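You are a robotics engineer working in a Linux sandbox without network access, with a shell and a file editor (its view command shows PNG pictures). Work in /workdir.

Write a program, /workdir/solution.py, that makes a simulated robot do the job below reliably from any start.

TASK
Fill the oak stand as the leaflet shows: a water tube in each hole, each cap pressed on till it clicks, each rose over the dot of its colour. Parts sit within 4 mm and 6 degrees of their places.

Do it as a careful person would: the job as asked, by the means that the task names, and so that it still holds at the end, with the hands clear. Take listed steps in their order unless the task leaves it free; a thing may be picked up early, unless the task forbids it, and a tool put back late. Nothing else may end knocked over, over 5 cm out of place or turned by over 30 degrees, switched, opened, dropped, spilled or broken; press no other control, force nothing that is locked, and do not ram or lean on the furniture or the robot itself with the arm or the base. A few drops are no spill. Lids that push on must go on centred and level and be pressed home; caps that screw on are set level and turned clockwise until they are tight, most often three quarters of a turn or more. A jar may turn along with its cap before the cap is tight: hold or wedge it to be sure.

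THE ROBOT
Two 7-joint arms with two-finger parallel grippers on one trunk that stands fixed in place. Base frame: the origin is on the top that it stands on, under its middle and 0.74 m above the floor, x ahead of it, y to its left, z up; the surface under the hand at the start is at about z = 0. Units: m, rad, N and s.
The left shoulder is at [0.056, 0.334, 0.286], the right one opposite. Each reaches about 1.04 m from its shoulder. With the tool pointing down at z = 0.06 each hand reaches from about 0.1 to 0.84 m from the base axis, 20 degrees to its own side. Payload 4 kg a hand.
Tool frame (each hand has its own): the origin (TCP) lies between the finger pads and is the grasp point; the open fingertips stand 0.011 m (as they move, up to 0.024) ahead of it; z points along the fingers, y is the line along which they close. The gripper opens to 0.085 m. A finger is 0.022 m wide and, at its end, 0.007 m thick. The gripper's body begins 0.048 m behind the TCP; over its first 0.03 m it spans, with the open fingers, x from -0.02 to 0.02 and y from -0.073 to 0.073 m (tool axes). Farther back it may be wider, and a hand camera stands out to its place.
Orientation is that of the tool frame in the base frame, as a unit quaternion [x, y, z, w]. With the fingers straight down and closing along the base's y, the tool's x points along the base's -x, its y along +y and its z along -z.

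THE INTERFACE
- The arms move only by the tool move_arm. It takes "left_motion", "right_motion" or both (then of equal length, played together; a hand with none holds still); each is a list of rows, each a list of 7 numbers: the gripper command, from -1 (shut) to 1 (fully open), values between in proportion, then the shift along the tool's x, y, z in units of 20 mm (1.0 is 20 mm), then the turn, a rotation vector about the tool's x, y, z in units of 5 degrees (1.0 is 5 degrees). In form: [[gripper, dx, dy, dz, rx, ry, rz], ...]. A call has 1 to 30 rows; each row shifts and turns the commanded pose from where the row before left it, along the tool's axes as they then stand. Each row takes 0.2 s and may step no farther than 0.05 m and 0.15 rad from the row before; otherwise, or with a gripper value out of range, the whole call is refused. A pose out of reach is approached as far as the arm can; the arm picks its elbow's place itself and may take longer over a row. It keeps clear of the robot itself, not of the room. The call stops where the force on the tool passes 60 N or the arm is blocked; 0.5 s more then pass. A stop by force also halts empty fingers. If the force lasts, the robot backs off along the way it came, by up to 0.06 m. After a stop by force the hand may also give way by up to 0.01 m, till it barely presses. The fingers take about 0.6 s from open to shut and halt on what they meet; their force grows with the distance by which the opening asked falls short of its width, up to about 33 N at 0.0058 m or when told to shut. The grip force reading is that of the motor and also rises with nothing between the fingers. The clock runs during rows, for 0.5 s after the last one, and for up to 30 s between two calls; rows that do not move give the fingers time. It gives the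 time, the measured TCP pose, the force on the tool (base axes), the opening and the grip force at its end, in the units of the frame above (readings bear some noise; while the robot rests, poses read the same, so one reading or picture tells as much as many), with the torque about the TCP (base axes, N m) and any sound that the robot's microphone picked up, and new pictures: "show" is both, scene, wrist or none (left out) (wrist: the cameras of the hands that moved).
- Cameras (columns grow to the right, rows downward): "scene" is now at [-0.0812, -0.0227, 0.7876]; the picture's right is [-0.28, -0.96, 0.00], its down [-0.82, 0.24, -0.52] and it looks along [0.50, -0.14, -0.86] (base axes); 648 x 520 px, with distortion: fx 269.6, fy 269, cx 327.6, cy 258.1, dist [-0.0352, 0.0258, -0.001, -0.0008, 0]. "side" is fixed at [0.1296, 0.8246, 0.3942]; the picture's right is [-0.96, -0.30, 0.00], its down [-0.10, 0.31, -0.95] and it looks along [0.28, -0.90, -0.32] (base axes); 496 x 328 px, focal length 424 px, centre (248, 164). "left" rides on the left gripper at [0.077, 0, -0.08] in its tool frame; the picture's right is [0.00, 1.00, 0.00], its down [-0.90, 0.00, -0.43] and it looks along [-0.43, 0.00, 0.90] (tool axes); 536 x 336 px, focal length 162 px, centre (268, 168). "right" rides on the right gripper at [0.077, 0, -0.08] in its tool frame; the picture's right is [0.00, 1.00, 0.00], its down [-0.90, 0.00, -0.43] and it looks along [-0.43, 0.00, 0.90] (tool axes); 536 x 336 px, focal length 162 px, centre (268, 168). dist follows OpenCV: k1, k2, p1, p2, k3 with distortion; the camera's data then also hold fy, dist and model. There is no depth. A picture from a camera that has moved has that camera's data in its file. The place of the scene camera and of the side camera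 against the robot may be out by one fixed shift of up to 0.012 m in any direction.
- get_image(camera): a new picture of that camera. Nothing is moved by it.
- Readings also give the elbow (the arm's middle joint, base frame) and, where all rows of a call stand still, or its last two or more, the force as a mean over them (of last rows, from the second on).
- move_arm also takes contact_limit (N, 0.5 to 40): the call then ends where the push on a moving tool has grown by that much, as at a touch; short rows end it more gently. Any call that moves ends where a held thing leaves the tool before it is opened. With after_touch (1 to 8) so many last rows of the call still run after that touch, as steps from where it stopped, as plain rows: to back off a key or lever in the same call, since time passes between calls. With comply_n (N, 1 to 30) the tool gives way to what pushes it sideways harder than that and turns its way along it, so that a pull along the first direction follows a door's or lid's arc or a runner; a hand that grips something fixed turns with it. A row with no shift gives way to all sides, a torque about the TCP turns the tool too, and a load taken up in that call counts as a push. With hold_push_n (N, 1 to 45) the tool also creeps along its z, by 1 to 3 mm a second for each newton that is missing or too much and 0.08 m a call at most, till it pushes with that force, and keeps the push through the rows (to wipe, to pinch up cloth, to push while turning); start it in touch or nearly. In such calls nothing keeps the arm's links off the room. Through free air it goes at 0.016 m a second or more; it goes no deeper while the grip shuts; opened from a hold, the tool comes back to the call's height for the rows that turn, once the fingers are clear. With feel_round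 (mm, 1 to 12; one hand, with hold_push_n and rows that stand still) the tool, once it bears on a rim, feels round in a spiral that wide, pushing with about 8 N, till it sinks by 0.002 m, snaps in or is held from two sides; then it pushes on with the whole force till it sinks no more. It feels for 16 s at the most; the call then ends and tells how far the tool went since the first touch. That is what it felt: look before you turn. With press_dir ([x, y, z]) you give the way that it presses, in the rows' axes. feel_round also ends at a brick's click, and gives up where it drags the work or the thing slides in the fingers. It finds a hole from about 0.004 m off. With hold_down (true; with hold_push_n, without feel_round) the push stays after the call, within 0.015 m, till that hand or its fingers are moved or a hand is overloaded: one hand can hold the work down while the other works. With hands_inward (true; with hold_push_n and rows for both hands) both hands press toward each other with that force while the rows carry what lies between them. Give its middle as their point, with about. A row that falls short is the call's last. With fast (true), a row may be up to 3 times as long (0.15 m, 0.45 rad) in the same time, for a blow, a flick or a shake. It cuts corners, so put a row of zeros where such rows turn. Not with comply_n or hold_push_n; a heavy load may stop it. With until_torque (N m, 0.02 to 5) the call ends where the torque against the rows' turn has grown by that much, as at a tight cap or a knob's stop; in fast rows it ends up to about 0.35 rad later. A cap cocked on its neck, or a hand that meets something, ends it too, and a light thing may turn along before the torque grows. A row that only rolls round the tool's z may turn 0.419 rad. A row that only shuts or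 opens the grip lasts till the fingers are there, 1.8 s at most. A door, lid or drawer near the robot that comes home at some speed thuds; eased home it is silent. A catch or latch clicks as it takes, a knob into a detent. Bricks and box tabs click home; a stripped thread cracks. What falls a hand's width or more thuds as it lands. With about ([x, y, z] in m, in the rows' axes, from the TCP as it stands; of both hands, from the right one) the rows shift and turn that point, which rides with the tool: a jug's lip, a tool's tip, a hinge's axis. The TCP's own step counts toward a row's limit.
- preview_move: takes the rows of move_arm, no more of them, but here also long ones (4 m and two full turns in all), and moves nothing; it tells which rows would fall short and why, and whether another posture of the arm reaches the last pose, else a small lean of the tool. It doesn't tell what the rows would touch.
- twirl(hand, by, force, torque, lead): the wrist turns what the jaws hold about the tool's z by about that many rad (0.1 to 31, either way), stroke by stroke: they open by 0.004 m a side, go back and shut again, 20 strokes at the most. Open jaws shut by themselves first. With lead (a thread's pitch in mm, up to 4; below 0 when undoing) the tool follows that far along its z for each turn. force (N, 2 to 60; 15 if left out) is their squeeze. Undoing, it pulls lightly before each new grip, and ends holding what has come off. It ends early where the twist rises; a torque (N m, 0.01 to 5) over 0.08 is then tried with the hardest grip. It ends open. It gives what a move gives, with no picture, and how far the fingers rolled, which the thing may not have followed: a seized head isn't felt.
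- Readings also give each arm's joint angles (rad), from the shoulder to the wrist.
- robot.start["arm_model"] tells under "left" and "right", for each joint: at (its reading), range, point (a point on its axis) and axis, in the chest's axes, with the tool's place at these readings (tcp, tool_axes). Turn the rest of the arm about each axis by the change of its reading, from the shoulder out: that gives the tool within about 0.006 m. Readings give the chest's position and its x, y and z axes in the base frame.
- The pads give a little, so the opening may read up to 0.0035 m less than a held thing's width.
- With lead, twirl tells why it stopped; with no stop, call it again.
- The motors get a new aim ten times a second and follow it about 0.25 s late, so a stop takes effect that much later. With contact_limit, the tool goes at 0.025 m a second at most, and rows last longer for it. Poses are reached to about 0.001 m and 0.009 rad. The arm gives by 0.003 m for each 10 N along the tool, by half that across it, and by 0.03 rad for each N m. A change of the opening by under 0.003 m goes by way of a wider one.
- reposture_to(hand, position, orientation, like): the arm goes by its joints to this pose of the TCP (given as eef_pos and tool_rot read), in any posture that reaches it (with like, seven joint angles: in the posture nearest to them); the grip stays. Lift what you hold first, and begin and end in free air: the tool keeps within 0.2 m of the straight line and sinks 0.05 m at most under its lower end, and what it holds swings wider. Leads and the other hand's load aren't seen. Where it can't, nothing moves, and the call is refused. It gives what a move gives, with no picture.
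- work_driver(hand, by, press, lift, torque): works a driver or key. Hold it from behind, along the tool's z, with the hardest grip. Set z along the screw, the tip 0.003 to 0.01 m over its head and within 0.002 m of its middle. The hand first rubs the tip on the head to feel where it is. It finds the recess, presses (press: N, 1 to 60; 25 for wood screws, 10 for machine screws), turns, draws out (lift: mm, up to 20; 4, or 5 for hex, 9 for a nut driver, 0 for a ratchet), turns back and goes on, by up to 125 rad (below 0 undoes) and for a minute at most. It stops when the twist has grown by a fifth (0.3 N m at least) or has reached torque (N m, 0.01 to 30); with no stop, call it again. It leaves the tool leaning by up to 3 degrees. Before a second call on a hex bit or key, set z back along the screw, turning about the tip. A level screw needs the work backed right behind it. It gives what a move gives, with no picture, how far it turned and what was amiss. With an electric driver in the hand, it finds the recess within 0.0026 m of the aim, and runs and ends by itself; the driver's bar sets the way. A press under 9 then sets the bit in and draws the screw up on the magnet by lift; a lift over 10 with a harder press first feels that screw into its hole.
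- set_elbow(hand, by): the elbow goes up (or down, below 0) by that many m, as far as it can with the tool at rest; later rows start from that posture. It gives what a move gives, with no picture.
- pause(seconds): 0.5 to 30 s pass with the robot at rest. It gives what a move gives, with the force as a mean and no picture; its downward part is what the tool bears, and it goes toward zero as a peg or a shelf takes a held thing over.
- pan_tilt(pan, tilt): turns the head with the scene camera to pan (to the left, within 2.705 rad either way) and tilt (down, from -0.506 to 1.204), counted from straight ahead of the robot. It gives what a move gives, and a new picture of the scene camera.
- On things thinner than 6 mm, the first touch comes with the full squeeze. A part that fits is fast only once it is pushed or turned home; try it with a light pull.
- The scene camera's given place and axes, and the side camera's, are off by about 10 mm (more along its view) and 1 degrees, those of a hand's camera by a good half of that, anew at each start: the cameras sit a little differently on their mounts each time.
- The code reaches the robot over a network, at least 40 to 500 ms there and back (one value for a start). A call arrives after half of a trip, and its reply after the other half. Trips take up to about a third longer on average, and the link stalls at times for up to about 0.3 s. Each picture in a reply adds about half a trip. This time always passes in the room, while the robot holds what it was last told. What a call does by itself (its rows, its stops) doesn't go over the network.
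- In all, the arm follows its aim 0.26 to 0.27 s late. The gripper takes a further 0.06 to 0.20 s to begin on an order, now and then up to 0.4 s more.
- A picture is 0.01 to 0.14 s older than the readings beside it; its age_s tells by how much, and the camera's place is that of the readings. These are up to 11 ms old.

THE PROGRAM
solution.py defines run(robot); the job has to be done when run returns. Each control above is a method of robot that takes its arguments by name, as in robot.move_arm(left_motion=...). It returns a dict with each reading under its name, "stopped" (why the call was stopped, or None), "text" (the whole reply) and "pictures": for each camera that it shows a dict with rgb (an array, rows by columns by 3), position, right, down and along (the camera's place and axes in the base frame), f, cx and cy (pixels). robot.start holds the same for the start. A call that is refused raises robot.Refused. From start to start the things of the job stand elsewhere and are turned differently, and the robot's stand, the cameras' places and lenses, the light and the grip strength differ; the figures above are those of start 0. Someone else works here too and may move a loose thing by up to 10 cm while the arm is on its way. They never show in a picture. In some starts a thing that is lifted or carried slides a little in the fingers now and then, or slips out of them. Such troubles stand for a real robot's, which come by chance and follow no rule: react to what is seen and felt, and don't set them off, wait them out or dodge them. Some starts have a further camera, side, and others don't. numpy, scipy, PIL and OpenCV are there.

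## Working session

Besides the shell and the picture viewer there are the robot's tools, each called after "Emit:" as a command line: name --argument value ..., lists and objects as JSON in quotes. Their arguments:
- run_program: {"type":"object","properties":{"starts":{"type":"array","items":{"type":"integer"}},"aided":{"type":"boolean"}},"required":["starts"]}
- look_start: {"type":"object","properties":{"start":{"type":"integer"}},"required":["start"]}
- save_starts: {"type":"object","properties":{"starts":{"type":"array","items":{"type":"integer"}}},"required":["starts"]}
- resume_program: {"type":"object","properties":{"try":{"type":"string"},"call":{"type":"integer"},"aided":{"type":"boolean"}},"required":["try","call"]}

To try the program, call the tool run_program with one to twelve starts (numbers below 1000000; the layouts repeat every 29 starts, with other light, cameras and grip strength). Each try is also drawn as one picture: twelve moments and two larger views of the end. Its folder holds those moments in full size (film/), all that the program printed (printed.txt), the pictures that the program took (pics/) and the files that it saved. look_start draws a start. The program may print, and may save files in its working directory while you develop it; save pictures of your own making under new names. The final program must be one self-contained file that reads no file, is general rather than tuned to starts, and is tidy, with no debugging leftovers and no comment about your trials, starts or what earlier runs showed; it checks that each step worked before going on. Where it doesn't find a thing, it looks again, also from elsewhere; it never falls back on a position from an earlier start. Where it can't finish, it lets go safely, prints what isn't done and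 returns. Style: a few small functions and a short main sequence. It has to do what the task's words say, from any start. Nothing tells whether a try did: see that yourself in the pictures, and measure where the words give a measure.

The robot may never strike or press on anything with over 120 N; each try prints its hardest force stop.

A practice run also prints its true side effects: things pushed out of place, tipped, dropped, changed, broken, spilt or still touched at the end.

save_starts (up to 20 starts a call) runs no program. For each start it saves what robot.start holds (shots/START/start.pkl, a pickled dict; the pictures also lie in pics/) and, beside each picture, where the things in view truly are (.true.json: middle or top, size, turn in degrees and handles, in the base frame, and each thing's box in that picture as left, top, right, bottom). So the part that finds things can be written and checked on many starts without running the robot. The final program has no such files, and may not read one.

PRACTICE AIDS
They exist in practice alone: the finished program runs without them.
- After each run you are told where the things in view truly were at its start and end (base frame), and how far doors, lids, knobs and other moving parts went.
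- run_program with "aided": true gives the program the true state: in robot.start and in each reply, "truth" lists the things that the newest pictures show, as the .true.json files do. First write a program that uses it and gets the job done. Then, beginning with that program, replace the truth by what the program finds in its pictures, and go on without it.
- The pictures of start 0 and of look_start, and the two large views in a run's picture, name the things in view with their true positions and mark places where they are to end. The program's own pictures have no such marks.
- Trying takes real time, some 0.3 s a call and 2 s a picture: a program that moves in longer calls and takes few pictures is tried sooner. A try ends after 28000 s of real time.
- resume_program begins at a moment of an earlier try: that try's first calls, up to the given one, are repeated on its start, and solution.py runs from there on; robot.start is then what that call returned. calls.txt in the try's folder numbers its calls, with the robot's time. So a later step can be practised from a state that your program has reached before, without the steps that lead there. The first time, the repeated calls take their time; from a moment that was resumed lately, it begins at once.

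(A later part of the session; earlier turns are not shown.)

```bash
cd /workdir; sed -n 421,880p main.py
```

```text
    rest = spot_box(views, woodiness, 0.006, (0.175, 0.376), range(-90, 90, 3))
    edge = spot_box(views, brightness, 0, (0.02, 0.42), range(-30, 31, 2), True) @ pose(-X * 0.012)
    return [(block, (0.11, 0.156, 0.06)), (rest, (0.18, 0.38, 0.018)),
            (edge @ pose(turn=Y * np.radians(22)) @ pose([0.05, 0, 0.14]), (0.1, 0.43, 0.3))]


def petals(view):
    """How much each pixel looks like a petal: more vivid than wood, bluish, or whiter than what is round it."""
    r, g, b = view.rgb
    vivid = np.ptp(view.rgb, axis=0) / (view.rgb.max(0) + 5)
    white = (vivid < 0.25) & (view.light > 1.2 * cv2.medianBlur(view.light.clip(0, 255).astype(np.uint8), 71))
    return cv2.blur(((vivid > 0.63) & (r > g) | (b > 1.6 * g + 5) | white).astype(float), (5, 5))


def candidates(kind, lies, views):
    """The poses at which a part of this kind may lie, and how well each view supports each of them."""
    poses, scores = [], []
    for height, lean, covered in lies:
        marks = kind.marks[kind.marks[:, 2] > covered] - [*kind.marks[0, :3], 0, 0]
        cells = ground(height, 0.0025).reshape(-1, 3)
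        cells = cells[likeness(marks[:1], np.eye(3)[None], cells, views).max(0) > 0.7]
        for yaw in range(0, 360, 4 if lean else 360):
            turn = pose(turn=Z * np.radians(yaw)) @ pose(turn=Y * np.radians(lean))
            score = likeness(marks, turn[None, :3, :3], cells, views)
            good = score.max(0) > 0.85
            poses += [pose(cell) @ turn @ pose(-kind.marks[0, :3]) for cell in cells[good]]
            scores.append(np.clip(score[:, good] - 0.6, 0, 1) ** 2 * (1 - height))
    return np.reshape(poses, (-1, 4, 4)), np.hstack(scores)


def spot_parts(kind, lies, views, count, vain):
    """Rough poses of up to so many parts of a kind, the likeliest first; roses, which may cross, go by their heads."""
    (poses, scores), parts = candidates(kind, lies, views), []
    spots = keys = poses[:, :3] @ [*kind.marks[0, :3], 1]
    if kind is ROSE:
        keys = poses[:, :3] @ [0, 0, ROSE.grip, 1]
        scores *= [0.35 + 0.65 * np.nan_to_num(view.at(petals(view), keys)) for view in views]
    for spot in vain:
        scores[:, norm((spots - spot)[:, :2], axis=1) < 0.02] *= 0.4
    while len(poses) and len(parts) < count:
        scores *= [view.at(view.unclaimed, keys) > 0.5 for view in views]
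        totals = np.sort(scores, axis=0)[-4:].sum(0) * (scores.max(0) > 0.055 * 0.4 ** len(vain))
        if totals.max() == 0:
            break
        parts.append(poses[totals.argmax()])
        claim(ROSE_HEAD if kind is ROSE else kind.bulk, parts[-1], views)
        scores[:, norm((keys - keys[totals.argmax()])[:, :2], axis=1) < 0.016] = 0
    for part in parts:
        claim(kind.bulk, part, views)
    return parts


def claim(bulk, part, views):
    for view in views:
        view.claim(put(part, lathe([(radius * 1.5, z) for radius, z in bulk])))


def blossom_hue(rose, views):
    """The colour of a rose's head in the view where it is nearest and clear of the fingers."""
    head = put(rose, Z * 0.17 + corners(0.012))
    views = [view for view in views if np.isfinite(view.colour(head)).all()]
    best = min(views, default=None, key=lambda view: norm(view.pose[:3, 3] - head.mean(0))
               + (view.colour(head).max() < 80) + (view.project(head)[:, 1].max() > FINGER_ROW) / 4)
    return np.full(3, np.inf) if best is None else hue(best.colour(head))


def dot_hue(hole, views):
    """The colour of the dot on the stand's side under a hole, in the view where it stands out most."""
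    dot = hole @ pose([-STAND[0] / 2, 0, 0.018])
    disc, strip = put(dot, corners([0, 0.008, 0.006])), put(dot, corners([0, 0.048, 0.006]))

    def clearness(view):
        height = norm(np.diff(view.project(put(dot, [-0.012 * Z, 0.012 * Z])), axis=0))
        facing = put(inv(dot), view.pose[:3, 3])[0] < 0
        return np.nan_to_num((view.colour(disc).max() - view.colour(strip).max()) * min(height, 6) * facing)

    return hue(max(views, key=clearness).colour(disc))


# ---------------------------------------------------------------- arms

class Arm:
    """One arm: its readings, its room to move and its moves."""

    def __init__(self, cell, side):
        self.cell, self.side, self.sign = cell, side, 1 if side == 'left' else -1
        self.opening, self.load, self.taken_at = 0.085, [], None  # load: the (kind, pose in the hand) of what it holds
        self.camera = Camera(cell.reply['pictures'][side], self.pose)
        self.shoulder = np.add(cell.reply['chest position'], cell.reply['arm_model'][side]['point'][1])
        self.home = hand_pose([0.35, self.sign * 0.47, 0.35], 180)

    def read(self, name):
        return self.cell.reply[f'{self.side}_{name}']

    @property
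    def pose(self):
        return pose(self.read('eef_pos'), Rotation.from_quat(self.read('tool_rot')).as_rotvec())

    @property
    def other(self):
        return self.cell.right if self.side == 'left' else self.cell.left

    def rows(self, path):
        steps = [inv(A) @ B for A, B in zip([self.pose] + path, path)]
        return [[self.opening / 0.0425 - 1, *(S[:3, 3] / 0.02).tolist(), *(np.degrees(turn_of(S)) / 5).tolist()]
                for S in steps]

    def follow(self, path, **options):
        """Plays the path; False if it ended early."""
        rows = self.rows(path)
        for i in range(0, len(rows), 30):
            self.cell.reply = reply = self.cell.robot.move_arm(**{self.side + '_motion': rows[i:i + 30]}, **options)
            self.cell.clicked |= 'snap' in reply['text']
            if reply['stopped'] or 'out of reach' in reply['text']:
                return False
        return True

    def go(self, goal, step=0.02, **options):
        return self.follow(between(self.pose, goal, step), **options)

    def shift(self, by, step=0.02, **options):
        return self.go(pose(by) @ self.pose, step, **options)

    def settle(self, point, target):
        """Corrects the tool's place until its point is on the target."""
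        for _ in range(3):
            if norm(target - put(self.pose, point)) > 0.0007:
                self.shift(target - put(self.pose, point))

    def set_opening(self, width):
        self.opening = float(width)
        self.follow([self.pose] * 2)

    def look(self, screens=()):
        self.follow([self.pose], show='wrist')
        screens = [*screens, *self.boxes(), *self.other.boxes()]
        return View(self.cell.reply['pictures'][self.side], self.camera, self.pose, screens)

    def boxes(self):
        """The fingers, their links and the palm."""
        half, tip = self.read('opening') / 2, fingertip(self.read('opening'))
        parts = [([0, side * (half + 0.005), tip - 0.025], (0.023, 0.01, 0.052)) for side in (-1, 1)]
        parts += [([0, side * (half + 0.02), -0.04], (0.04, 0.03, 0.05)) for side in (-1, 1)]
        return [(self.pose @ pose(middle), size) for middle, size in parts + [(-0.12 * Z, (0.07, 0.1, 0.14))]]

    def clearance(self, poses, opening=None, alone=False):
        """For each pose, the gap between the hand with its load and everything known."""
        spheres = hand_spheres(self.opening if opening is None else opening)
        other = self.other
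        boxes = self.cell.boxes() + [(pose(other.shoulder + 0.15 * Z), (0.125, 0.125, 0.5))]
        if not alone:
            spheres = np.vstack([spheres] + [load_spheres(*load) for load in self.load])
            boxes += [(other.pose @ pose([0.015, 0, -0.17]), (0.17, 0.14, 0.38))]
            boxes += [box_round(kind, other.pose @ hold) for kind, hold in other.load]
        return (box_distance(boxes, np.array([put(T, spheres[:, :3]) for T in poses])) - spheres[:, 3]).min(1)

    def comfort(self, poses):
        """For each pose, how far the wrist is inside the shell that it can reach, and from its sharpest bend."""
        line = np.array([put(T, -0.31 * Z) for T in poses]) - self.shoulder
        span, along = norm(line, axis=1), unit(line)
        elbow = 0.421 * np.cos(np.arccos(np.clip((span ** 2 + 0.0786) / (0.842 * span), -1, 1)) - [[0], [np.pi / 2]])
        forearm = unit(line - (elbow[0] * along.T + elbow[1] * unit(Z - along * along[:, 2:]).T).T)
        bend = np.degrees(np.arccos(np.clip((forearm * np.array(poses)[:, :3, 2]).sum(1), -1, 1)))
        return np.min([span - 0.25, 0.72 - span, (125 - bend) * 0.002], axis=0)

    def strain(self, poses):
        """For each pose, a cost for being near the end of the arm's reach or near the other arm's shoulder."""
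        apart = norm([(put(T, -0.2 * Z) - self.other.shoulder)[:2] for T in poses], axis=1)
        return np.maximum(0.05 - self.comfort(poses), 0) * 30 + np.maximum(0.22 - apart, 0) * 50

    def last_joint(self, goal):
        """About where the last joint would stand at the goal after rolling the short way, in degrees."""
        turned = [bearing(put(T, -0.31 * Z) - self.shoulder) for T in (self.pose, goal)]
        roll = np.degrees(swing_and_roll(self.pose, goal)[1]) + wrap(turned[1] - turned[0])
        return np.degrees(self.read('joint angles')[6]) + self.sign * roll

    def can_follow(self, path):
        every = (len(path) - 1) // 30 + 1
        try:
            reply = self.cell.robot.preview_move(**{self.side + '_motion': self.rows(path[::-every][::-1])})
        except self.cell.robot.Refused:
            return False
        return 'every row is in reach' in reply['text']

    def is_free(self, path, ends):
        """Whether the path is in reach and clear; only over its ends may it be as tight as it is there."""
        tightest = min(0.012, *self.clearance(ends) - 0.002)
        away = np.min([norm((np.array(path) - end)[:, :2, 3], axis=1) for end in ends], axis=0) > 0.05
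        margins = np.where(away, max(tightest, 0), tightest)
        return self.comfort(path).min() > -0.03 and (self.clearance(path) > margins).all()

    def free_paths(self, goal, long_way):
        """A free path up, across and down to the goal for each height that has one, the lowest first."""
        start = self.pose
        lowest = max(min(start[2, 3], goal[2, 3]), 0.13)
        for height in [lowest] + [h for h in (0.17, 0.22, 0.3, 0.38) if h > lowest + 0.02]:
            ways_up = [[pose(way * max(height - T[2, 3], 0) / way[2]) @ T for way in (Z, -T[:3, 2]) if way[2] > 0.45]
                       for T in (start, goal)]
            paths = (between(start, A) + between(A, B, long_way=long_way, bow=bow) + between(B, goal)
                     for bow, A, B in product((0, 0.06, 0.14), *ways_up))
            yield from islice((path for path in paths if self.is_free(path, [start, goal])), 1)

    def route(self, goal, then=()):
        """A free path to the goal from which the poses in then can be reached; it spares the last joint if it can."""
        joint = abs(self.last_joint(goal))
        onward = [T for A, B in zip([goal, *then], then) for T in between(A, B)]
        for long_way in [joint > 180] + [joint <= 180] * int(abs(joint - 180) < 35):
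            for path in islice(self.free_paths(goal, long_way), 3):
                if self.can_follow(path + onward):
                    return path

    def visit(self, goals, gap=0.012, then=()):
        """Goes to the first of the goals that is clear and can be reached."""
        for k in np.flatnonzero((self.comfort(goals) > 0) & (self.clearance(goals) > gap))[:16] if len(goals) else ():
            path = self.route(goals[k], then)
            if path:
                return self.follow(path)
        return False

    def park(self):
        """Takes the hand out of the way, high at its own side, and untwists the arm."""
        easy = np.array([-0.65, 0.2, -0.3, 1.65, 0.05, 1.3, 0.3])
        if not self.go_home():
            self.other.go_home()
            if not self.go_home():
                self.go(self.pose @ pose(turn=-Z * self.sign * self.read('joint angles')[6] / 8))
                self.shift(Z * max(self.home[2, 3] - self.pose[2, 3], 0), 0.04)
                self.go_home()
        if abs(self.read('joint angles') - easy).max() > 0.7 and self.pose[2, 3] > 0.3:
            try:
                self.cell.reply = self.cell.robot.reposture_to(
                    hand=self.side, position=self.home[:3, 3].tolist(), like=easy.tolist(),
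                    orientation=Rotation.from_matrix(self.home[:3, :3]).as_quat().tolist())
            except self.cell.robot.Refused:
                pass

    def go_home(self):
        return norm(self.pose[:3, 3] - self.home[:3, 3]) < 0.01 or self.visit([self.home])


def fingertip(opening):
    return 0.024 - 0.013 * (opening / 0.085) ** 2


def hand_spheres(opening):
    """The hand, its camera and the wrist as spheres (x, y, z, radius) in the tool frame."""
    w, tip = opening / 2, fingertip(opening)
    finger = [(x, w + 0.004, tip - z, 0.005) for x in (-0.007, 0.007) for z in (0.005, 0.018)]
    finger += [(0, w + 0.007, tip - 0.034, 0.012), (0, w + 0.017, tip - 0.051, 0.014)]
    finger += [(0, w / 2 + 0.034, -0.054, 0.015), (0, w / 5 + 0.047, -0.074, 0.015), (0, w / 2 + 0.008, -0.055, 0.02)]
    trunk = [(0, 0, -z, 0.045) for z in (0.11, 0.15, 0.19, 0.23, 0.27, 0.32)]
    trunk += [(0.077, 0, -0.085, 0.022), (0.055, 0, -0.11, 0.025), (-0.055, 0, -0.17, 0.035)]
    return np.vstack([finger, np.multiply(finger, [1, -1, 1, 1]), trunk])


# ---------------------------------------------------------------- the workplace

class Cell:
    """The robot and what is known about the things in front of it."""

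    def __init__(self, robot):
        self.robot, self.reply = robot, robot.start
        self.arms = self.left, self.right = Arm(self, 'left'), Arm(self, 'right')
        picture = robot.start['pictures']['scene']
        self.stand, _ = spot_stand(View(picture, Camera(picture)))
        self.dots, self.furniture = [], []
        self.strength = 33.  # of the hardest grip
        self.loose = []  # (kind, pose, hue) of the parts that lie about
        self.filled = [0] * 5  # how many of the steps are done at each hole
        self.clicked = False  # whether a click was heard since the last part was taken up
        self.attempt, self.tried, self.vain = 0, [], []  # the setbacks in a row, their grips and their empty spots

    def seat(self, kind, hole):
        """Where a part belongs; the holes count from the left."""
        return self.stand @ pose([0, (2 - hole) * PITCH, kind.seat - HOLE_DEPTH])

    def hole_for(self, colour):
        return norm(self.dots - colour, axis=1).argmin()

    def placed(self):
        return [(kind, self.seat(kind, hole)) for hole, count in enumerate(self.filled) for kind in STEPS[:count]]

    def far_corner(self):
        """The corner of the table that a potted plant takes up."""
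        return self.stand @ pose([0.4, -0.58, 0.05]), (0.14, 0.17, 0.22)

    def screens(self):
        """What may hide a loose part: the stand, the parts in it and the tube block."""
        parts = [box_round(kind, part, 0.008 * (kind is ROSE)) for kind, part in self.placed()]
        return [(self.stand @ pose(-Z * STAND[2] / 2), STAND)] + parts + self.furniture[:1]

    def boxes(self):
        table, wall = (pose(-Z / 2), (4, 4, 1)), (pose(self.stand[:3, 3] + X * 0.99), (1, 4, 4))
        robot = [(pose(Z * 0.04), (0.095, 0.095, 0.08)), (pose([-0.04, 0, 0.095]), (0.21, 0.056, 0.045)),
                 (pose(Z * 0.11, -Y * 0.26) @ pose(Z * 0.35), (0.05, 0.05, 0.7))]
        robot += [(pose(arm.shoulder * [1, 1, 0.5]), (0.085, 0.085, 0.4)) for arm in self.arms]
        loose = [box for kind, part, _ in self.loose for box in close_boxes(kind, part)]
        return [table, wall, self.far_corner()] + robot + self.screens() + self.furniture[1:] + loose


def overviews(cell):
    """Pictures of the whole table from both hands."""
    views, closer = [], (0, 0.04, -0.04)[cell.attempt % 3]
    for arm in cell.arms:
        arm.other.park()
        for ahead, aside, height, yaw, tilt in ((0.14, 0.42, 0.25, 70, 20), (0.24, 0.22, 0.3, 25, 0),
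                                                (0.03, 0.1, 0.24, 0, 25)):
            if arm.visit([hand_pose([cell.stand[0, 3] + ahead + more, arm.sign * (aside + closer), height],
                                    arm.sign * yaw, tilt) for more in (0, 0.04, 0.08)]):
                views.append(arm.look())
    return views


def stand_views(cell):
    """Pictures of the stand from all round, from both hands; the first ones show its dots."""
    views = []
    for arm in cell.arms[::-1]:
        arm.other.park()
        for yaw, height, ahead, asides in ((0, 0.125, -0.03, (0.13, 0.1, 0.07)), (90, 0.13, 0, (0.04, -0.04, -0.1)),
                                           (180, 0.2, -0.02, (0.04, -0.04)), (180, 0.125, 0.02, (0.04, -0.04)),
                                           (270, 0.13, 0, (0.04, -0.04, -0.1))):
            if arm.visit([hand_pose([cell.stand[0, 3] + ahead, arm.sign * aside + (yaw > 0) * cell.stand[1, 3], height],
                                    arm.sign * yaw, tilt) for tilt in (0, -15, 15) for aside in asides]):
                views.append(arm.look())
        if watch(arm, cell.stand[:3, 3] + arm.sign * PITCH * Y, [arm.sign * 45], 40):
            views.append(arm.look())
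    return views


def take_stock(cell, views):
    """Notes the furniture and the loose parts that the views show."""
    cell.furniture, cell.loose = spot_furniture(views), []
    for view in views:
        view.unclaimed[:] = 1
        view.claim(put(cell.furniture[-1][0], corners([0, 0.42, 0.28]) - 0.05 * X + 0.012 * Z))
        view.claim(put(cell.far_corner()[0], corners([0.07, 0.12, 0.17])))
    for kind, part in cell.placed():
        claim(kind.bulk, part, views)
    for kind in (TUBE, ROSE, CAP):
        missing = sum(count <= STEPS.index(kind) for count in cell.filled)
        lies, vain = kind.lies[:None if cell.attempt else 1], [spot for of, spot in cell.vain if of is kind]
        cell.loose += [(kind, part, blossom_hue(part, views) if kind is ROSE else None)
                       for part in spot_parts(kind, lies, views, missing, vain)]


def calibrate(cell, views):
    """Finds the stand's exact place and the errors of the hands' cameras; False if the views do not bear it out."""
    cameras = [arm.camera for arm in cell.arms]
    stand, shares = fit(corners(STAND) - Z * STAND[2] / 2, cell.stand, views, (0.02, 0.02, 0, 0, 0, 0.1), (-1e-4, 1),
                        channel='wood', reaches=(12, 8, 5, 3, 2, 2), contrast=12, votes=500, cameras=cameras)
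    if np.median(shares) > 0.5:
        cell.stand = stand
        return True
    for camera in cameras:
        camera.mount = camera.given
    return False


def get_bearings(cell):
    """Finds the stand, the dots' colours and the loose things; if need be it looks again from other places."""
    for cell.attempt in range(3):
        wide, near = overviews(cell), None if cell.attempt else cell.stand
        cell.stand, _ = max((spot_stand(view, near) for view in wide), key=lambda found: found[1])
        take_stock(cell, wide)
        views = wide + stand_views(cell)
        if calibrate(cell, views):
            break
    else:
        raise Setback('the stand was not found')
    cell.attempt, cell.dots = 0, np.array([dot_hue(cell.seat(TUBE, hole), views) for hole in range(5)])
    take_stock(cell, wide)


# ---------------------------------------------------------------- picking up

def grip_pose(kind, part, roll, tilt):
    """The hand round the part, with the fingertips just above what it lies on."""
    hand = part @ hand_pose(Z * kind.grip, roll, tilt) @ pose(-Z * kind.depth)
    tips = put(hand, corners([0.022, kind.opening, 0]) + 0.023 * Z)[:, 2].min()
    return pose(Z * max(put(part, lathe(kind.bulk))[:, 2].min() + 0.003 - tips, 0)) @ hand


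def places(arm, kind, hole, hold):
    """(cost, pose over the hole, pose when seated) for each way round that the hand can set the part in."""
    yaws = np.radians(range(0, 360, 5 if kind is ROSE else 15))
    seats = [arm.cell.seat(kind, hole) @ pose(turn=Z * yaw) @ inv(hold) for yaw in yaws]
    rise = kind.entry - kind.seat + HOVER
    overs = [pose(Z * rise) @ T for T in seats]
    gap = np.minimum(*(arm.clearance(poses, kind.opening + LEEWAY, True) for poses in (seats, overs)))
    ease, strain = np.minimum(arm.comfort(seats), arm.comfort(overs)), np.maximum(arm.strain(seats), arm.strain(overs))
    wanted = heading(-45 if kind is ROSE else 180)
    options = [(angle((T @ arm.camera.mount)[:2, 3] - (T @ hold)[:2, 3], wanted[:2]) / 90
                + max(0.02 - gap[k], 0) * 100 + strain[k], overs[k], T)
               for k, T in enumerate(seats) if gap[k] > 0 and ease[k] > 0]
    return sorted(options, key=lambda option: option[0])


def grips(cell, kind, part, hole):
    """(arm, roll, tilt) for each way to take the part; those from which it is best set in come first."""
    options = []
    for arm, tilt in product(cell.arms, kind.tilts):
        onward = places(arm, kind, hole, inv(hand_pose(Z * kind.grip, 0, tilt) @ pose(-Z * kind.depth)))
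        rolls = range(0, 360, 15 if part[2, 2] > 0.7 else 5)
        hands = [grip_pose(kind, part, roll, tilt) for roll in rolls]
        gap, ease, strain = arm.clearance(hands, kind.opening, True), arm.comfort(hands), arm.strain(hands)
        for k, hand in enumerate(hands):
            if gap[k] > 0 and ease[k] > 0 and abs(hand[2, 1]) < 0.2 and hand[2, 2] < -0.45:
                twist = angle(hand[:2, 0], (hand[:3, 3] - arm.shoulder)[:2])
                cost = (angle(hand[:3, 2], -Z) / 20 + max(twist - 135, 0) / 30 + angle(hand[:3, 0], -X) / 300
                        + abs(hand[2, 1]) * 3 + max(0.015 - box_gap(arm, kind, hand), 0) * 200 + strain[k])
                cost += sum(0.5 * (arm is old_arm) + 0.5 * (tilt == old_tilt) + (abs(wrap(rolls[k] - old_roll)) < 20)
                            for old_arm, old_roll, old_tilt in cell.tried[1:])
                options.append((cost + (onward[0][0] if onward else 20), arm, rolls[k], tilt))
    return [option[1:] for option in sorted(options, key=lambda option: option[0])]


def box_gap(arm, kind, hand):
    """The gap between the hand and the things beside it, leaving out what the part lies on."""
    spheres = hand_spheres(kind.opening)
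    lowest = (put(hand, spheres[:, :3])[:, 2] - spheres[:, 3]).min()
    boxes = [(T, size) for T, size in arm.cell.boxes() if put(T, corners(size))[:, 2].max() > lowest + 0.004]
    return (box_distance(boxes, put(hand, spheres[:, :3])) - spheres[:, 3]).min()


def on_its_side(cap, views):
    """(pose, shares) for each way round that the cap could lie on its side at its spot, marked down a little."""
    centre, shape = middle(CAP, cap) + 0.0055 * Z, lathe(CAP.profile) - Z * CAP.grip
    fits = (fit(shape, axis_pose(centre, heading(yaw)), views, (0.0005, 0.004, 0.004, 0.3, 0, 0))
            for yaw in range(0, 180, 30))
    return [(T @ pose(-Z * CAP.grip), shares - 0.1) for T, shares in fits]


def may_have_fallen(cell, kind, part):
    """Whether the part is a rose that cannot be trusted to lie on its rest."""
    return kind is ROSE and (cell.attempt > 0 or abs(angle(part[:3, 2], Z) - kind.lies[0][1]) > 1)


def side_view(cell, point, sides, gap=0.015):
    """A list of one picture of the point from about one of these sides; empty if no hand gets there."""
    for arm in sorted(cell.arms, key=lambda arm: -arm.sign * point[1]):
        arm.other.park()
        if watch(arm, point, sides, 40, 35, gap):
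            return [arm.look(cell.screens())]
    return []


def look_again(cell, kind, part, views):
    """The pose of a loose part from close views; a Setback if it is not there."""
    deep = float(angle(*(views[k].pose[:3, 3] - middle(kind, part) for k in (0, -1))) > 15)
    if kind is ROSE:
        deep *= 2.5 * may_have_fallen(cell, kind, part)
    if part[2, 2] > 0.7:
        slack, covered = (0.005, 0.005, 0.0015 * deep, 0, 0, 0), kind.lies[0][2]
    else:
        slack, covered = (0.004 * deep, 0.005, 0.008, 0.06, 0.04 * deep, 0), -1
    results = [measure(kind, part, views, slack, kind.marks[0, 2], (covered, 0.095))]
    if kind is CAP and len(views) == 1:
        results += on_its_side(results[0][0], views)
    found, shares = max(results, key=lambda result: result[1].sum())
    in_stand = box_distance([box_round(*item, 0.002) for item in cell.placed()], middle(kind, found)) < 0
```

```bash
cd /workdir; sed -n 881,1330p main.py
```

```text
    if shares[-1] < 0.3 or shares.mean() < 0.55 or in_stand:
        cell.vain.append((kind, put(part, kind.marks[0, :3])))
        raise Setback(f'the {kind.name} is not where it was seen')
    return found


def hollowness(view, face, inner, solid):
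    """How much darker the ring of this radius on an end face is than the solid points (in the face's frame)."""
    return view.colour(put(face, solid))[1] / view.colour(put(face, lathe([(inner, 0)])))[1]


def is_upright(cap, views):
    """A cap's top has a narrow hole, its underside a wide and dark one."""
    top, ring = cap @ pose(Z * 0.013), lathe([(0.0103, 0)])
    view = max(views[::-1], key=lambda view: view.sees(put(top, ring)).all())
    return cap[2, 2] > 0.7 and hollowness(view, top, 0.0068, ring) < 1.5


def end_hollowness(cell, tube):
    """Looks into the upper end of a lying tube; a middling value if no hand can."""
    views = side_view(cell, put(tube, Z * TUBE.grip), [bearing(tube[:3, 2])])
    if not views:
        return 2.2
    end = look_again(cell, TUBE, tube, views) @ pose(Z * 0.08)
    return hollowness(views[0], end, 0.004, np.outer(np.arange(-0.06, -0.02, 0.005), Z))


def open_end_up(cell, tube):
    """The pose of a lying tube with z towards its open end, which is the darker one."""
    ways = tube, end_for_end(TUBE, tube)
    hollows = [end_hollowness(cell, way) for way in ways]
    if max(hollows) < 1.2 * min(hollows):
        raise Cramped(TUBE, tube)
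    return ways[np.argmax(hollows)]


def lookouts(arm, kind, part, hand):
    """Poses near the grip from which the hand's camera sees the part, a cap best from straight above."""
    centre = middle(kind, part)
    over = pose((centre - put(part, Z * kind.grip)) * [1, 1, 0] + 0.1 * Z) @ hand
    poses = [over @ pose([-back, aside, 0]) for back in (0, 0.05) for aside in (0.035, -0.035, 0)]
    if kind.name == 'cap':
        poses[:0] = [hand_pose(centre + Z * height, bearing(-hand[:3, 0]) + turn) @ pose(-X * 0.07)
                     for turn in (0, 45, -45, 90, -90) for height in (0.12, 0.16)]
    poses.append(pose(0.05 * Z) @ hand)
    return [T for T in poses if not hidden(arm.cell.screens(), (T @ arm.camera.mount)[:3, 3], centre)]


def approach(cell, kind, part, hole):
    """Brings a hand over the part to look at it; gives the arm and the roll and tilt of its grip."""
    for arm, roll, tilt in grips(cell, kind, part, hole)[:20]:
        arm.other.park()
        hand = grip_pose(kind, part, roll, tilt)
        if arm.visit(lookouts(arm, kind, part, hand), 0.005, [pose(Z * 0.035) @ hand, hand]):
            cell.tried.append((arm, roll, tilt))
            return arm, roll, tilt
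    raise Cramped(kind, part)


def close_on(arm, kind, hole):
    """Grips hard, but a rose only lightly; True if the part is then held."""
    if kind is ROSE:
        return close_on_head(arm, arm.cell.dots[hole])
    arm.set_opening(0)
    if holding(arm, kind):
        arm.cell.strength = arm.read('grip_force')
    return holding(arm, kind)


def close_on_head(arm, colour):
    """Closes in one stroke to a little under the width that goes with the colour; again, narrower, if that is slack."""
    width = HEAD_WIDTHS[min(HEAD_WIDTHS, key=lambda known: norm(colour - known))]
    width -= 0.0058 * ROSE_SQUEEZE / arm.cell.strength
    for _ in range(4):
        arm.set_opening(ROSE.opening)
        arm.set_opening(width)
        if arm.read('grip_force') > ROSE_SQUEEZE / 2:
            return True
        width -= (ROSE_SQUEEZE - arm.read('grip_force')) * HEAD_GIVE
    return False


def holding(arm, kind):
    least = 0.015 if kind is ROSE else 2 * kind.bulk[0][0] - 0.005
    return arm.read('opening') > least and arm.read('grip_force') > 1.5


def pick(cell, kind, part, hole):
    """Takes up the part; gives the arm and the part's pose in its hand."""
    if kind is TUBE and part[2, 2] < 0.7:
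        part = open_end_up(cell, part)
    views = []
    if may_have_fallen(cell, kind, part):
        views += side_view(cell, middle(kind, part), bearing(part[:3, 2]) + np.array([-90, 90]), 0.04)
    arm, roll, tilt = approach(cell, kind, part, hole)
    views.append(arm.look(cell.screens()))
    seen = look_again(cell, kind, part, views)
    if angle(seen[:3, 2], part[:3, 2]) < 45:
        arm.opening = kind.opening
        if not arm.visit([pose(Z * rise) @ grip_pose(kind, seen, roll, tilt) for rise in (0.035, 0.06)], -0.003):
            raise Cramped(kind, seen)
        view = arm.look(cell.screens())
        if view.sees(middle(kind, seen)):
            views.append(view)
            seen = look_again(cell, kind, seen, views)
    if kind is ROSE and cell.hole_for(blossom_hue(seen, views)) != hole:
        raise Setback('the rose is of another colour')
    if kind is CAP and not is_upright(seen, views):
        turn_cap(cell, seen, hole)
        raise Setback('the cap had to be turned')
    return arm, lift(arm, kind, hole, seen, grip_pose(kind, seen, roll, tilt))


def descend(arm, kind, height):
    """Goes down gently, and backs off a little at a touch; False if that leaves the hand too high."""
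    if not arm.shift(Z * (height - arm.pose[2, 3]), kind.pace, contact_limit=4):
        arm.shift(Z * 0.002)
    return arm.pose[2, 3] - height < 0.007


def lift(arm, kind, hole, part, hand):
    """Goes down to the grip, closes and lifts; gives the part's pose in the hand."""
    arm.go(pose(Z * 0.03) @ hand)
    if not descend(arm, kind, hand[2, 3]):
        arm.shift(Z * 0.05)
        raise Cramped(kind, part)
    held = close_on(arm, kind, hole)
    hold = inv(arm.pose) @ part
    hold[1, 3] -= put(hold, Z * kind.grip)[1]
    if not held:
        arm.set_opening(kind.opening)
    arm.load, arm.taken_at, arm.cell.clicked = [(kind, hold)], arm.pose, False
    arm.shift(Z * 0.06, 0.012)
    if not holding(arm, kind):
        raise Setback(f'the {kind.name} did not come up')
    return hold


def turn_cap(cell, cap, hole):
    """Turns a cap that is on its side by a quarter turn, and one that is upside down by two."""
    arm, _ = pick(cell, ASKEW_CAP, cap, hole)
    tipped = lay_aside(arm, -np.copysign(np.pi / 2, arm.pose[2, 0]))
    if cap[2, 2] > 0.7:
        centre = middle(CAP, tipped) * [1, 1, 0] + 0.012 * Z
        turn_cap(cell, axis_pose(centre, -tipped[:3, 2] * [1, 1, 0]) @ pose(-Z * CAP.grip), hole)


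def rake(cell, kind, part):
    """Draws a lying part into the open under the tips of the shut fingers, a rose by its head."""
    centre = put(part, Z * kind.grip) if kind is ROSE else middle(kind, part)
    ways = np.array([heading(a) for a in range(0, 360, 15)])
    way = ways[sum(box_distance(cell.boxes()[1:], centre + far * ways) for far in (0.015, 0.03, 0.05)).argmax()]
    top = centre * [1, 1, 0] + Z * (put(part, lathe(kind.bulk))[:, 2].max() + fingertip(0))
    hands = np.array([hand_pose(top + way * off, bearing(way) + turn, tilt) for off in (0, 0.006, 0.012)
                      for tilt in (0, -20, 20) for turn in (0, 180, 90, -90)])
    for arm in sorted(cell.arms, key=lambda arm: -arm.sign * centre[1]):
        arm.other.park()
        arm.opening = 0.
        if arm.visit(pose(Z * 0.03) @ hands[arm.clearance(hands) > -0.002], -0.002):
            if not arm.shift(-Z * 0.038, kind.pace * 0.8, contact_limit=3):
                arm.shift(way * 0.05, 0.005, hold_push_n=4)
            arm.shift(Z * 0.05)
            break


def lay_aside(arm, tip=0.):
    """Sets the load down on a free spot, tipped by so much from how it was taken; gives its pose there."""
    (kind, hold), lows = arm.load[0], []
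    arm.other.park()
    spots = ground(0, 0.03).reshape(-1, 3)
    room = np.minimum(box_distance(arm.cell.boxes()[1:], spots), 0.11)
    spots = spots[np.argsort(norm(spots - 0.35 * X, axis=1) - 5 * room)]
    for spot, yaw in product(spots[:24], np.radians(range(0, 360, 30))):
        hand = pose(turn=Z * yaw) @ pose(turn=turn_of(arm.taken_at)) @ pose(turn=Y * tip)
        body = put(hand @ hold, lathe(kind.bulk))
        lows.append(pose(spot - [*body.mean(0)[:2], body[:, 2].min()]) @ hand)
    arm.visit(pose(Z * 0.04) @ np.array(lows)[arm.clearance(pose(Z * 0.015) @ lows) > 0.006])
    arm.shift(-Z * arm.pose[2, 3], kind.pace, contact_limit=3)
    arm.set_opening(kind.opening)
    arm.load, part = [], arm.pose @ hold
    arm.shift(Z * 0.06)
    return part


# ---------------------------------------------------------------- setting in

def load_spheres(kind, hold):
    radius, z = np.transpose(kind.bulk)
    stations = np.linspace(radius[0], z[-1] - min(radius[-1], z[-1] / 2), 9)
    return np.column_stack([put(hold, stations[:, None] * Z), np.interp(stations, z, radius)])


def watch(arm, point, sides, elevation=25, leeway=75, gap=0.015):
    """Brings the hand's camera to see the point from about one of these sides; False if there is no such place."""
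    boxes, options = arm.cell.boxes(), []
    for side, distance in product(range(0, 360, 15), (0.16, 0.19, 0.23, 0.27)):
        eye = point + distance * (heading(side) * np.cos(np.radians(elevation)) + Z * np.sin(np.radians(elevation)))
        off = abs(wrap(np.subtract(sides, side))).min()
        cost = off / 20 + distance * 15 + max(-arm.sign * heading(side)[1], 0) * 3
        if off < leeway and not hidden(boxes, eye, point + 0.04 * unit(eye - point)):
            for tilt, roll in product((30, 45, 60), (-np.pi / 2, np.pi / 2)):
                goal = hand_pose(eye, side, tilt) @ pose(turn=Z * roll) @ pose(-arm.camera.mount[:3, 3])
                options.append((cost + tilt / 60 + max(0.06 - arm.comfort([goal])[0], 0) * 30, goal))
    return arm.visit([goal for _, goal in sorted(options, key=lambda option: option[0])], gap)


def carry(arm, kind, hole, hold):
    """Brings the part over its hole."""
    paths = (arm.route(over, [seated]) for _, over, seated in places(arm, kind, hole, hold)[:12])
    path = next((path for path in paths if path), None)
    if not (path and arm.follow(path) and holding(arm, kind)):
        raise Setback(f'the {kind.name} did not get to the stand')


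def mouth_of(cell, kind, hole, views):
    """The middle of the opening that takes the part, with z along the way in."""
    if kind is not CAP:
        return cell.seat(kind, hole) @ pose(Z * (kind.entry - kind.seat))
    tube, shares = seated_pose(cell, TUBE, hole, views)
    if shares.max() < 0.4:
        raise Setback('the tube is not in its hole')
    return (tube if shares.min() > 0.5 else cell.seat(TUBE, hole)) @ pose(Z * kind.entry)


def seated_pose(cell, kind, hole, views):
    """The pose of a part that is at its seat, and how well each view bears it out."""
    seat = cell.seat(kind, hole)
    if kind is TUBE:
        return measure(TUBE, seat, views, (0.001, 0.001, 0.002, 0.04, 0.04, 0), 0.02, (0.043, 1))
    if kind is CAP:
        return fit(lathe(CAP.profile), seat, views, (0.003, 0.003, 0.002, 0.03, 0.03, 0), (0.002, 1),
                   reaches=(6, 4, 2, 2))
    stem, shares = fit(lathe([(0.0027, 0.06), (0.0027, 0.13)]), seat @ pose(Z * 0.02), views,
                       (0.001, 0.001, 0, 0.05, 0.05, 0), (0.067, 0.088), reaches=(12, 8, 5, 3, 2, 2))
    return stem @ pose(-Z * 0.02), shares


def observers(arm, kind, hold, turn):
    """The hands whose cameras see the carried part; the other hand comes to look from its side."""
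    foot = put(arm.pose, hold[:3, 3])
    own = bearing((arm.pose @ arm.camera.mount)[:3, 3] - foot) + turn
    point = foot + Z * (0.025 if kind is ROSE else -0.01)
    return [arm] + [arm.other] * watch(arm.other, point, (own - kind.apart, own + kind.apart))


def looks(eyes):
    return [eye.look() for eye in eyes]


def line_up(arm, kind, hole, hold, eyes, least):
    """Measures the part in the hand and moves it over its opening; gives the hold and, if that worked, the opening."""
    slack = (0.004, 0.002, 0.004, 0.15, 0.2, 0) if kind is ROSE else (0.004, 0.0005, 0.004, 0.02, 0.2, 0)
    for _ in range(4):
        views = looks(eyes)
        guess = arm.pose @ aligned_to_fingers(hold)
        part, shares = measure(kind, guess, views, slack, kind.grip, (-1, 0.095), 'dark_green')
        if not holding(arm, kind):
            raise Setback(f'the {kind.name} slipped out')
        if shares.min() < least:
            break
        for view in views:
            view.screens.append(box_round(kind, part, 0.002))
        hold, mouth = inv(arm.pose) @ part, mouth_of(arm.cell, kind, hole, views)
        goal = aligned(part, mouth @ pose(Z * HOVER))
        if norm(goal[:3, 3] - part[:3, 3]) < 0.008 and angle(goal[:3, 2], part[:3, 2]) < 4:
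            return hold, mouth
        if arm.clearance([goal @ inv(hold)], alone=True)[0] < 0 or not arm.go(goal @ inv(hold)):
            break
    return hold, None


def aligned_to_fingers(hold):
    """The hold rolled about the part's axis so that its y is along the fingers' line of closing."""
    return hold @ pose(turn=Z * np.radians(bearing(hold[1, :3]) - 90))


def push_in(arm, kind, hold, mouth):
    """Lowers the part into its opening, feeling round if it bears on the rim; True if it went in."""
    above, down, way = aligned(arm.pose @ hold, mouth @ pose(Z * 0.006)), -mouth[:3, 2], kind.entry - kind.seat
    arm.go(above @ inv(hold), 0.012)
    arm.settle(hold[:3, 3], above[:3, 3])

    def left_to_go():
        return put(inv(mouth) @ arm.pose, hold[:3, 3])[2] + way

    def is_in():
        return arm.cell.clicked or left_to_go() < min(0.008, 0.6 * way)

    arm.shift(down * (left_to_go() + kind.beyond), kind.pace, contact_limit=kind.push)
    if not is_in() and kind is not ROSE and holding(arm, kind):
        arm.follow([arm.pose] * 2, hold_push_n=12, feel_round=3, press_dir=(down @ arm.pose[:3, :3]).tolist())
    return is_in()


def set_in(arm, kind, hole, hold):
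    """Sets the carried part in, lets go and checks that it stays."""
    cell = arm.cell
    for turn, least in ((0, 0.5), (30, 0.45), (-30, 0.4), (15, 0.3), (-15, 0.2)):
        eyes = observers(arm, kind, hold, turn)
        hold, mouth = line_up(arm, kind, hole, hold, eyes, least)
        if mouth is not None:
            if push_in(arm, kind, hold, mouth) and (kind is not ROSE or is_seated(cell, kind, hole, looks(eyes[-1:]))):
                break
            arm.shift(Z * (mouth[2, 3] + HOVER - put(arm.pose, hold[:3, 3])[2]), 0.01)
    else:
        raise Setback(f'the {kind.name} did not go in')
    width = arm.opening
    release(arm, kind, hole, hold)
    if kind is ROSE:
        straighten(arm, hole, hold, width, eyes)
    arm.shift(Z * 0.05)
    if not is_seated(cell, kind, hole, looks(eyes)):
        raise Setback(f'the {kind.name} is not clearly seen in its place')


def release(arm, kind, hole, hold):
    """Stands the part upright in the middle of its hole and opens the fingers."""
    seat = arm.cell.seat(kind, hole)
    upright = aligned(arm.pose @ hold, pose(Z * (put(arm.pose, hold[:3, 3])[2] - seat[2, 3])) @ seat)
    arm.go(upright @ inv(hold), 0.004)
    arm.settle(put(hold, Z * kind.grip), put(upright, Z * kind.grip))
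    arm.set_opening(kind.opening + LEEWAY)
    arm.load = []


def straighten(arm, hole, hold, width, eyes):
    """Takes a rose whose tube has sunk to one side between the open fingers and stands it up again."""
    for _ in range(3):
        cap, shares = seated_pose(arm.cell, CAP, hole, looks(eyes))
        off = (middle(CAP, cap) - middle(CAP, arm.cell.seat(CAP, hole))) * [1, 1, 0]
        if shares.min() < 0.4 or norm(off) < 0.003:
            break
        to_head = unit(off) * min(2.5 * norm(off), 0.012)
        arm.shift(to_head, 0.004)
        arm.set_opening(ROSE.opening)
        arm.set_opening(width)
        arm.shift(Z * 0.002 - to_head, 0.004)
        release(arm, ROSE, hole, hold)


def is_seated(cell, kind, hole, views):
    """Whether one of the views shows the part in its place; a cap is darker than the tube under it."""
    for view in views:
        part, shares = seated_pose(cell, kind, hole, [view])
        off = norm(middle(kind, part) - middle(kind, cell.seat(kind, hole)))
        if shares[0] > 0.62 and off < 0.009 and angle(part[:3, 2], Z) < 15:
            if kind is not CAP or hollowness(view, part @ pose(Z * 0.004), 0.003, np.outer([-0.02, -0.03], Z)) > 1.05:
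                return True
    return False


def recount(cell, hole):
    """Looks from two sides which parts are in place at the hole, up to the one that was being set in."""
    count, views = cell.filled[hole], []
    cell.filled[hole] += 1
    for arm in cell.arms:
        arm.other.park()
        if watch(arm, middle(CAP, cell.seat(CAP, hole)), [arm.sign * (35, 70, 5)[cell.attempt % 3]]):
            views.append(arm.look())
    seen = [step + 1 for step in range(count + 1) if is_seated(cell, STEPS[step], hole, views)]
    cell.filled[hole] = max(seen, default=0) if views else count


def press_home(cell, hole):
    """Presses on a cap from above with shut fingers, harder each time, until it has clicked."""
    top = put(cell.seat(CAP, hole), Z * (CAP.bulk[-1][1] + fingertip(0) + 0.015))
    for force, arm in product((6, 15, 25), cell.arms):
        if not cell.clicked:
            arm.other.park()
            arm.opening = 0.
            if arm.visit([hand_pose(top, yaw + 6 * force) for yaw in range(0, 360, 30)], 0.005):
                arm.shift(-Z * 0.025, 0.003, contact_limit=force)
                arm.shift(Z * 0.05)
            arm.opening = 0.085
    return cell.clicked


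# ---------------------------------------------------------------- the job

def next_part(cell, kind, hole):
    """Takes a loose part for this hole off the list, from left to right as the holes are filled."""
    cell.loose.sort(key=lambda loose: -loose[1][1, 3])
    fitting = [k for k, (other, _, colour) in enumerate(cell.loose)
               if other is kind and (colour is None or cell.hole_for(colour) == hole)]
    if not fitting:
        raise Setback(f'no {kind.name} was seen')
    return cell.loose.pop(fitting[cell.attempt // 2 % len(fitting)])[1]


def let_go(arm):
    """Lays aside what the hand may still hold, and opens the hand."""
    if arm.load and holding(arm, arm.load[0][0]):
        lay_aside(arm)
    arm.opening, arm.load = 0.085, []


def fill(cell, kind, hole):
    """Tries one step at one hole; after a setback it looks anew at the hole and at the table."""
    before, doubtful = cell.filled[hole], cell.attempt > 1
    try:
        arm, hold = pick(cell, kind, next_part(cell, kind, hole), hole)
        doubtful = True
        carry(arm, kind, hole, hold)
        set_in(arm, kind, hole, hold)
        cell.filled[hole], doubtful = before + 1, False
    except (Setback, cell.robot.Refused) as setback:
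        print(f'hole {hole + 1}: {setback}')
        if isinstance(setback, Cramped) and (kind is CAP or setback.part[2, 2] < 0.7 and cell.attempt):
            rake(cell, kind, setback.part)
    for arm in cell.arms:
        let_go(arm)
    if doubtful:
        recount(cell, hole)
    cell.attempt += 1
    if cell.filled[hole] > before:
        cell.attempt, cell.tried, cell.vain = 0, [], []
    if cell.attempt or cell.filled == [1] * 5:
        take_stock(cell, overviews(cell))


def work(cell):
    """Does each step at all holes before the next one; a hole that keeps failing is left as it is."""
    holes, tries = list(range(5)), [0] * 5
    while holes:
        hole = min(holes, key=lambda hole: cell.filled[hole])
        kind = STEPS[cell.filled[hole]]
        fill(cell, kind, hole)
        tries[hole] += 1
        if kind is CAP and cell.filled[hole] == 2 and not press_home(cell, hole):
            print(f'the cap of hole {hole + 1} from the left was not heard to click')
            cell.filled[hole] = 1
            recount(cell, hole)
        if cell.filled[hole] == len(STEPS) or tries[hole] == 14:
            holes.remove(hole)


def run(robot):
    cell = Cell(robot)
    try:
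        cell.left.park()
        get_bearings(cell)
        work(cell)
    except (Setback, robot.Refused) as setback:
        print(setback)
    for arm in cell.arms:
        let_go(arm)
        arm.park()
    for hole, count in enumerate(cell.filled):
        for kind in STEPS[count:]:
            print(f'not done: the {kind.name} of hole {hole + 1} from the left')
```

```bash
cd /workdir; ls runs | tail -30; ls runs/057_start409 runs/057_start409/film; ls runs/057_start409/pics | tail -30; cat runs/057_start409/printed.txt; tail -70 runs/057_start409/calls.txt | cut -c1-200; cat o.sh; nproc
```

```text
045_start300
045_start303
045_start308
045_start314
046_start297
047_start297
048_start297
049_start297
050_start301
051_start297
052_start297
053_start297
054_start313
054_start315
054_start317
054_start318
054_start406
054_start407
055_start297
056_start297
057_start408
057_start409
057_start412
057_start420
057_start421
057_start422
057_start423
057_start425
057_start427
057_start432
runs/057_start409:
calls.txt
film
film.png
pics
printed.txt
solution.py

runs/057_start409/film:
00_0s.png
01_38s.png
02_64s.png
03_107s.png
04_161s.png
05_233s.png
06_295s.png
07_413s.png
08_572s.png
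09_752s.png
10_836s.png
11_938s.png
543_right.json
543_right.png
544_left.json
544_left.png
551_right.json
551_right.png
552_left.json
552_left.png
560_right.json
560_right.png
561_left.json
561_left.png
567_right.json
567_right.png
570_right.json
570_right.png
581_right.json
581_right.png
582_left.json
582_left.png
588_left.json
588_left.png
591_right.json
591_right.png
592_left.json
592_left.png
595_right.json
595_right.png
596_left.json
596_left.png
478 823.6 s move_arm
479 830.3 s move_arm
480 833.6 s move_arm
481 834.5 s move_arm
482 835.5 s move_arm
483 837.0 s move_arm
484 837.9 s move_arm
485 838.9 s move_arm
486 840.4 s move_arm
487 841.7 s move_arm
488 843.2 s move_arm
489 844.5 s move_arm
490 845.4 s move_arm
491 846.9 s move_arm
492 847.8 s move_arm
493 848.8 s move_arm
494 850.2 s move_arm
495 851.5 s move_arm
496 853.0 s move_arm
497 854.3 s move_arm
498 855.2 s move_arm
499 856.5 s move_arm
500 857.4 s move_arm
501 858.4 s move_arm
502 859.9 s move_arm
503 861.2 s move_arm
504 862.7 s move_arm
505 864.0 s move_arm
506 864.9 s move_arm
507 866.2 s move_arm
508 867.5 s move_arm
509 868.4 s move_arm
510 869.4 s move_arm
511 870.2 s preview_move
512 874.9 s move_arm
513 875.1 s preview_move
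514 880.8 s move_arm
515 881.7 s move_arm
516 882.1 s preview_move
517 884.2 s move_arm
518 885.1 s move_arm
519 886.3 s move_arm
520 890.4 s move_arm
521 891.3 s move_arm
522 892.4 s move_arm
523 893.9 s move_arm
524 895.6 s move_arm
525 895.8 s preview_move
526 900.9 s move_arm
527 901.2 s preview_move
528 904.9 s move_arm
529 905.8 s move_arm
530 906.8 s move_arm
531 908.5 s move_arm
532 909.6 s move_arm
533 910.5 s move_arm
534 917.2 s move_arm
535 920.5 s move_arm
536 921.4 s move_arm
537 922.5 s move_arm
538 924.0 s move_arm
539 924.9 s move_arm
540 925.9 s move_arm
541 927.3 s move_arm
542 928.2 s move_arm
543 929.2 s move_arm
544 929.5 s preview_move
545 933.4 s move_arm
546 933.6 s preview_move
547 937.9 s move_arm
#!/bin/bash
cut -c1-${W:-175} runs/$1/out.txt | sed -e 's/move_arm \["stopped in row \([0-9]*\) ([a-z]* hand): the force on the tool changed.*/touch \1/' -e "s/move_arm \['heard: snap'.*/snap/"
2
```

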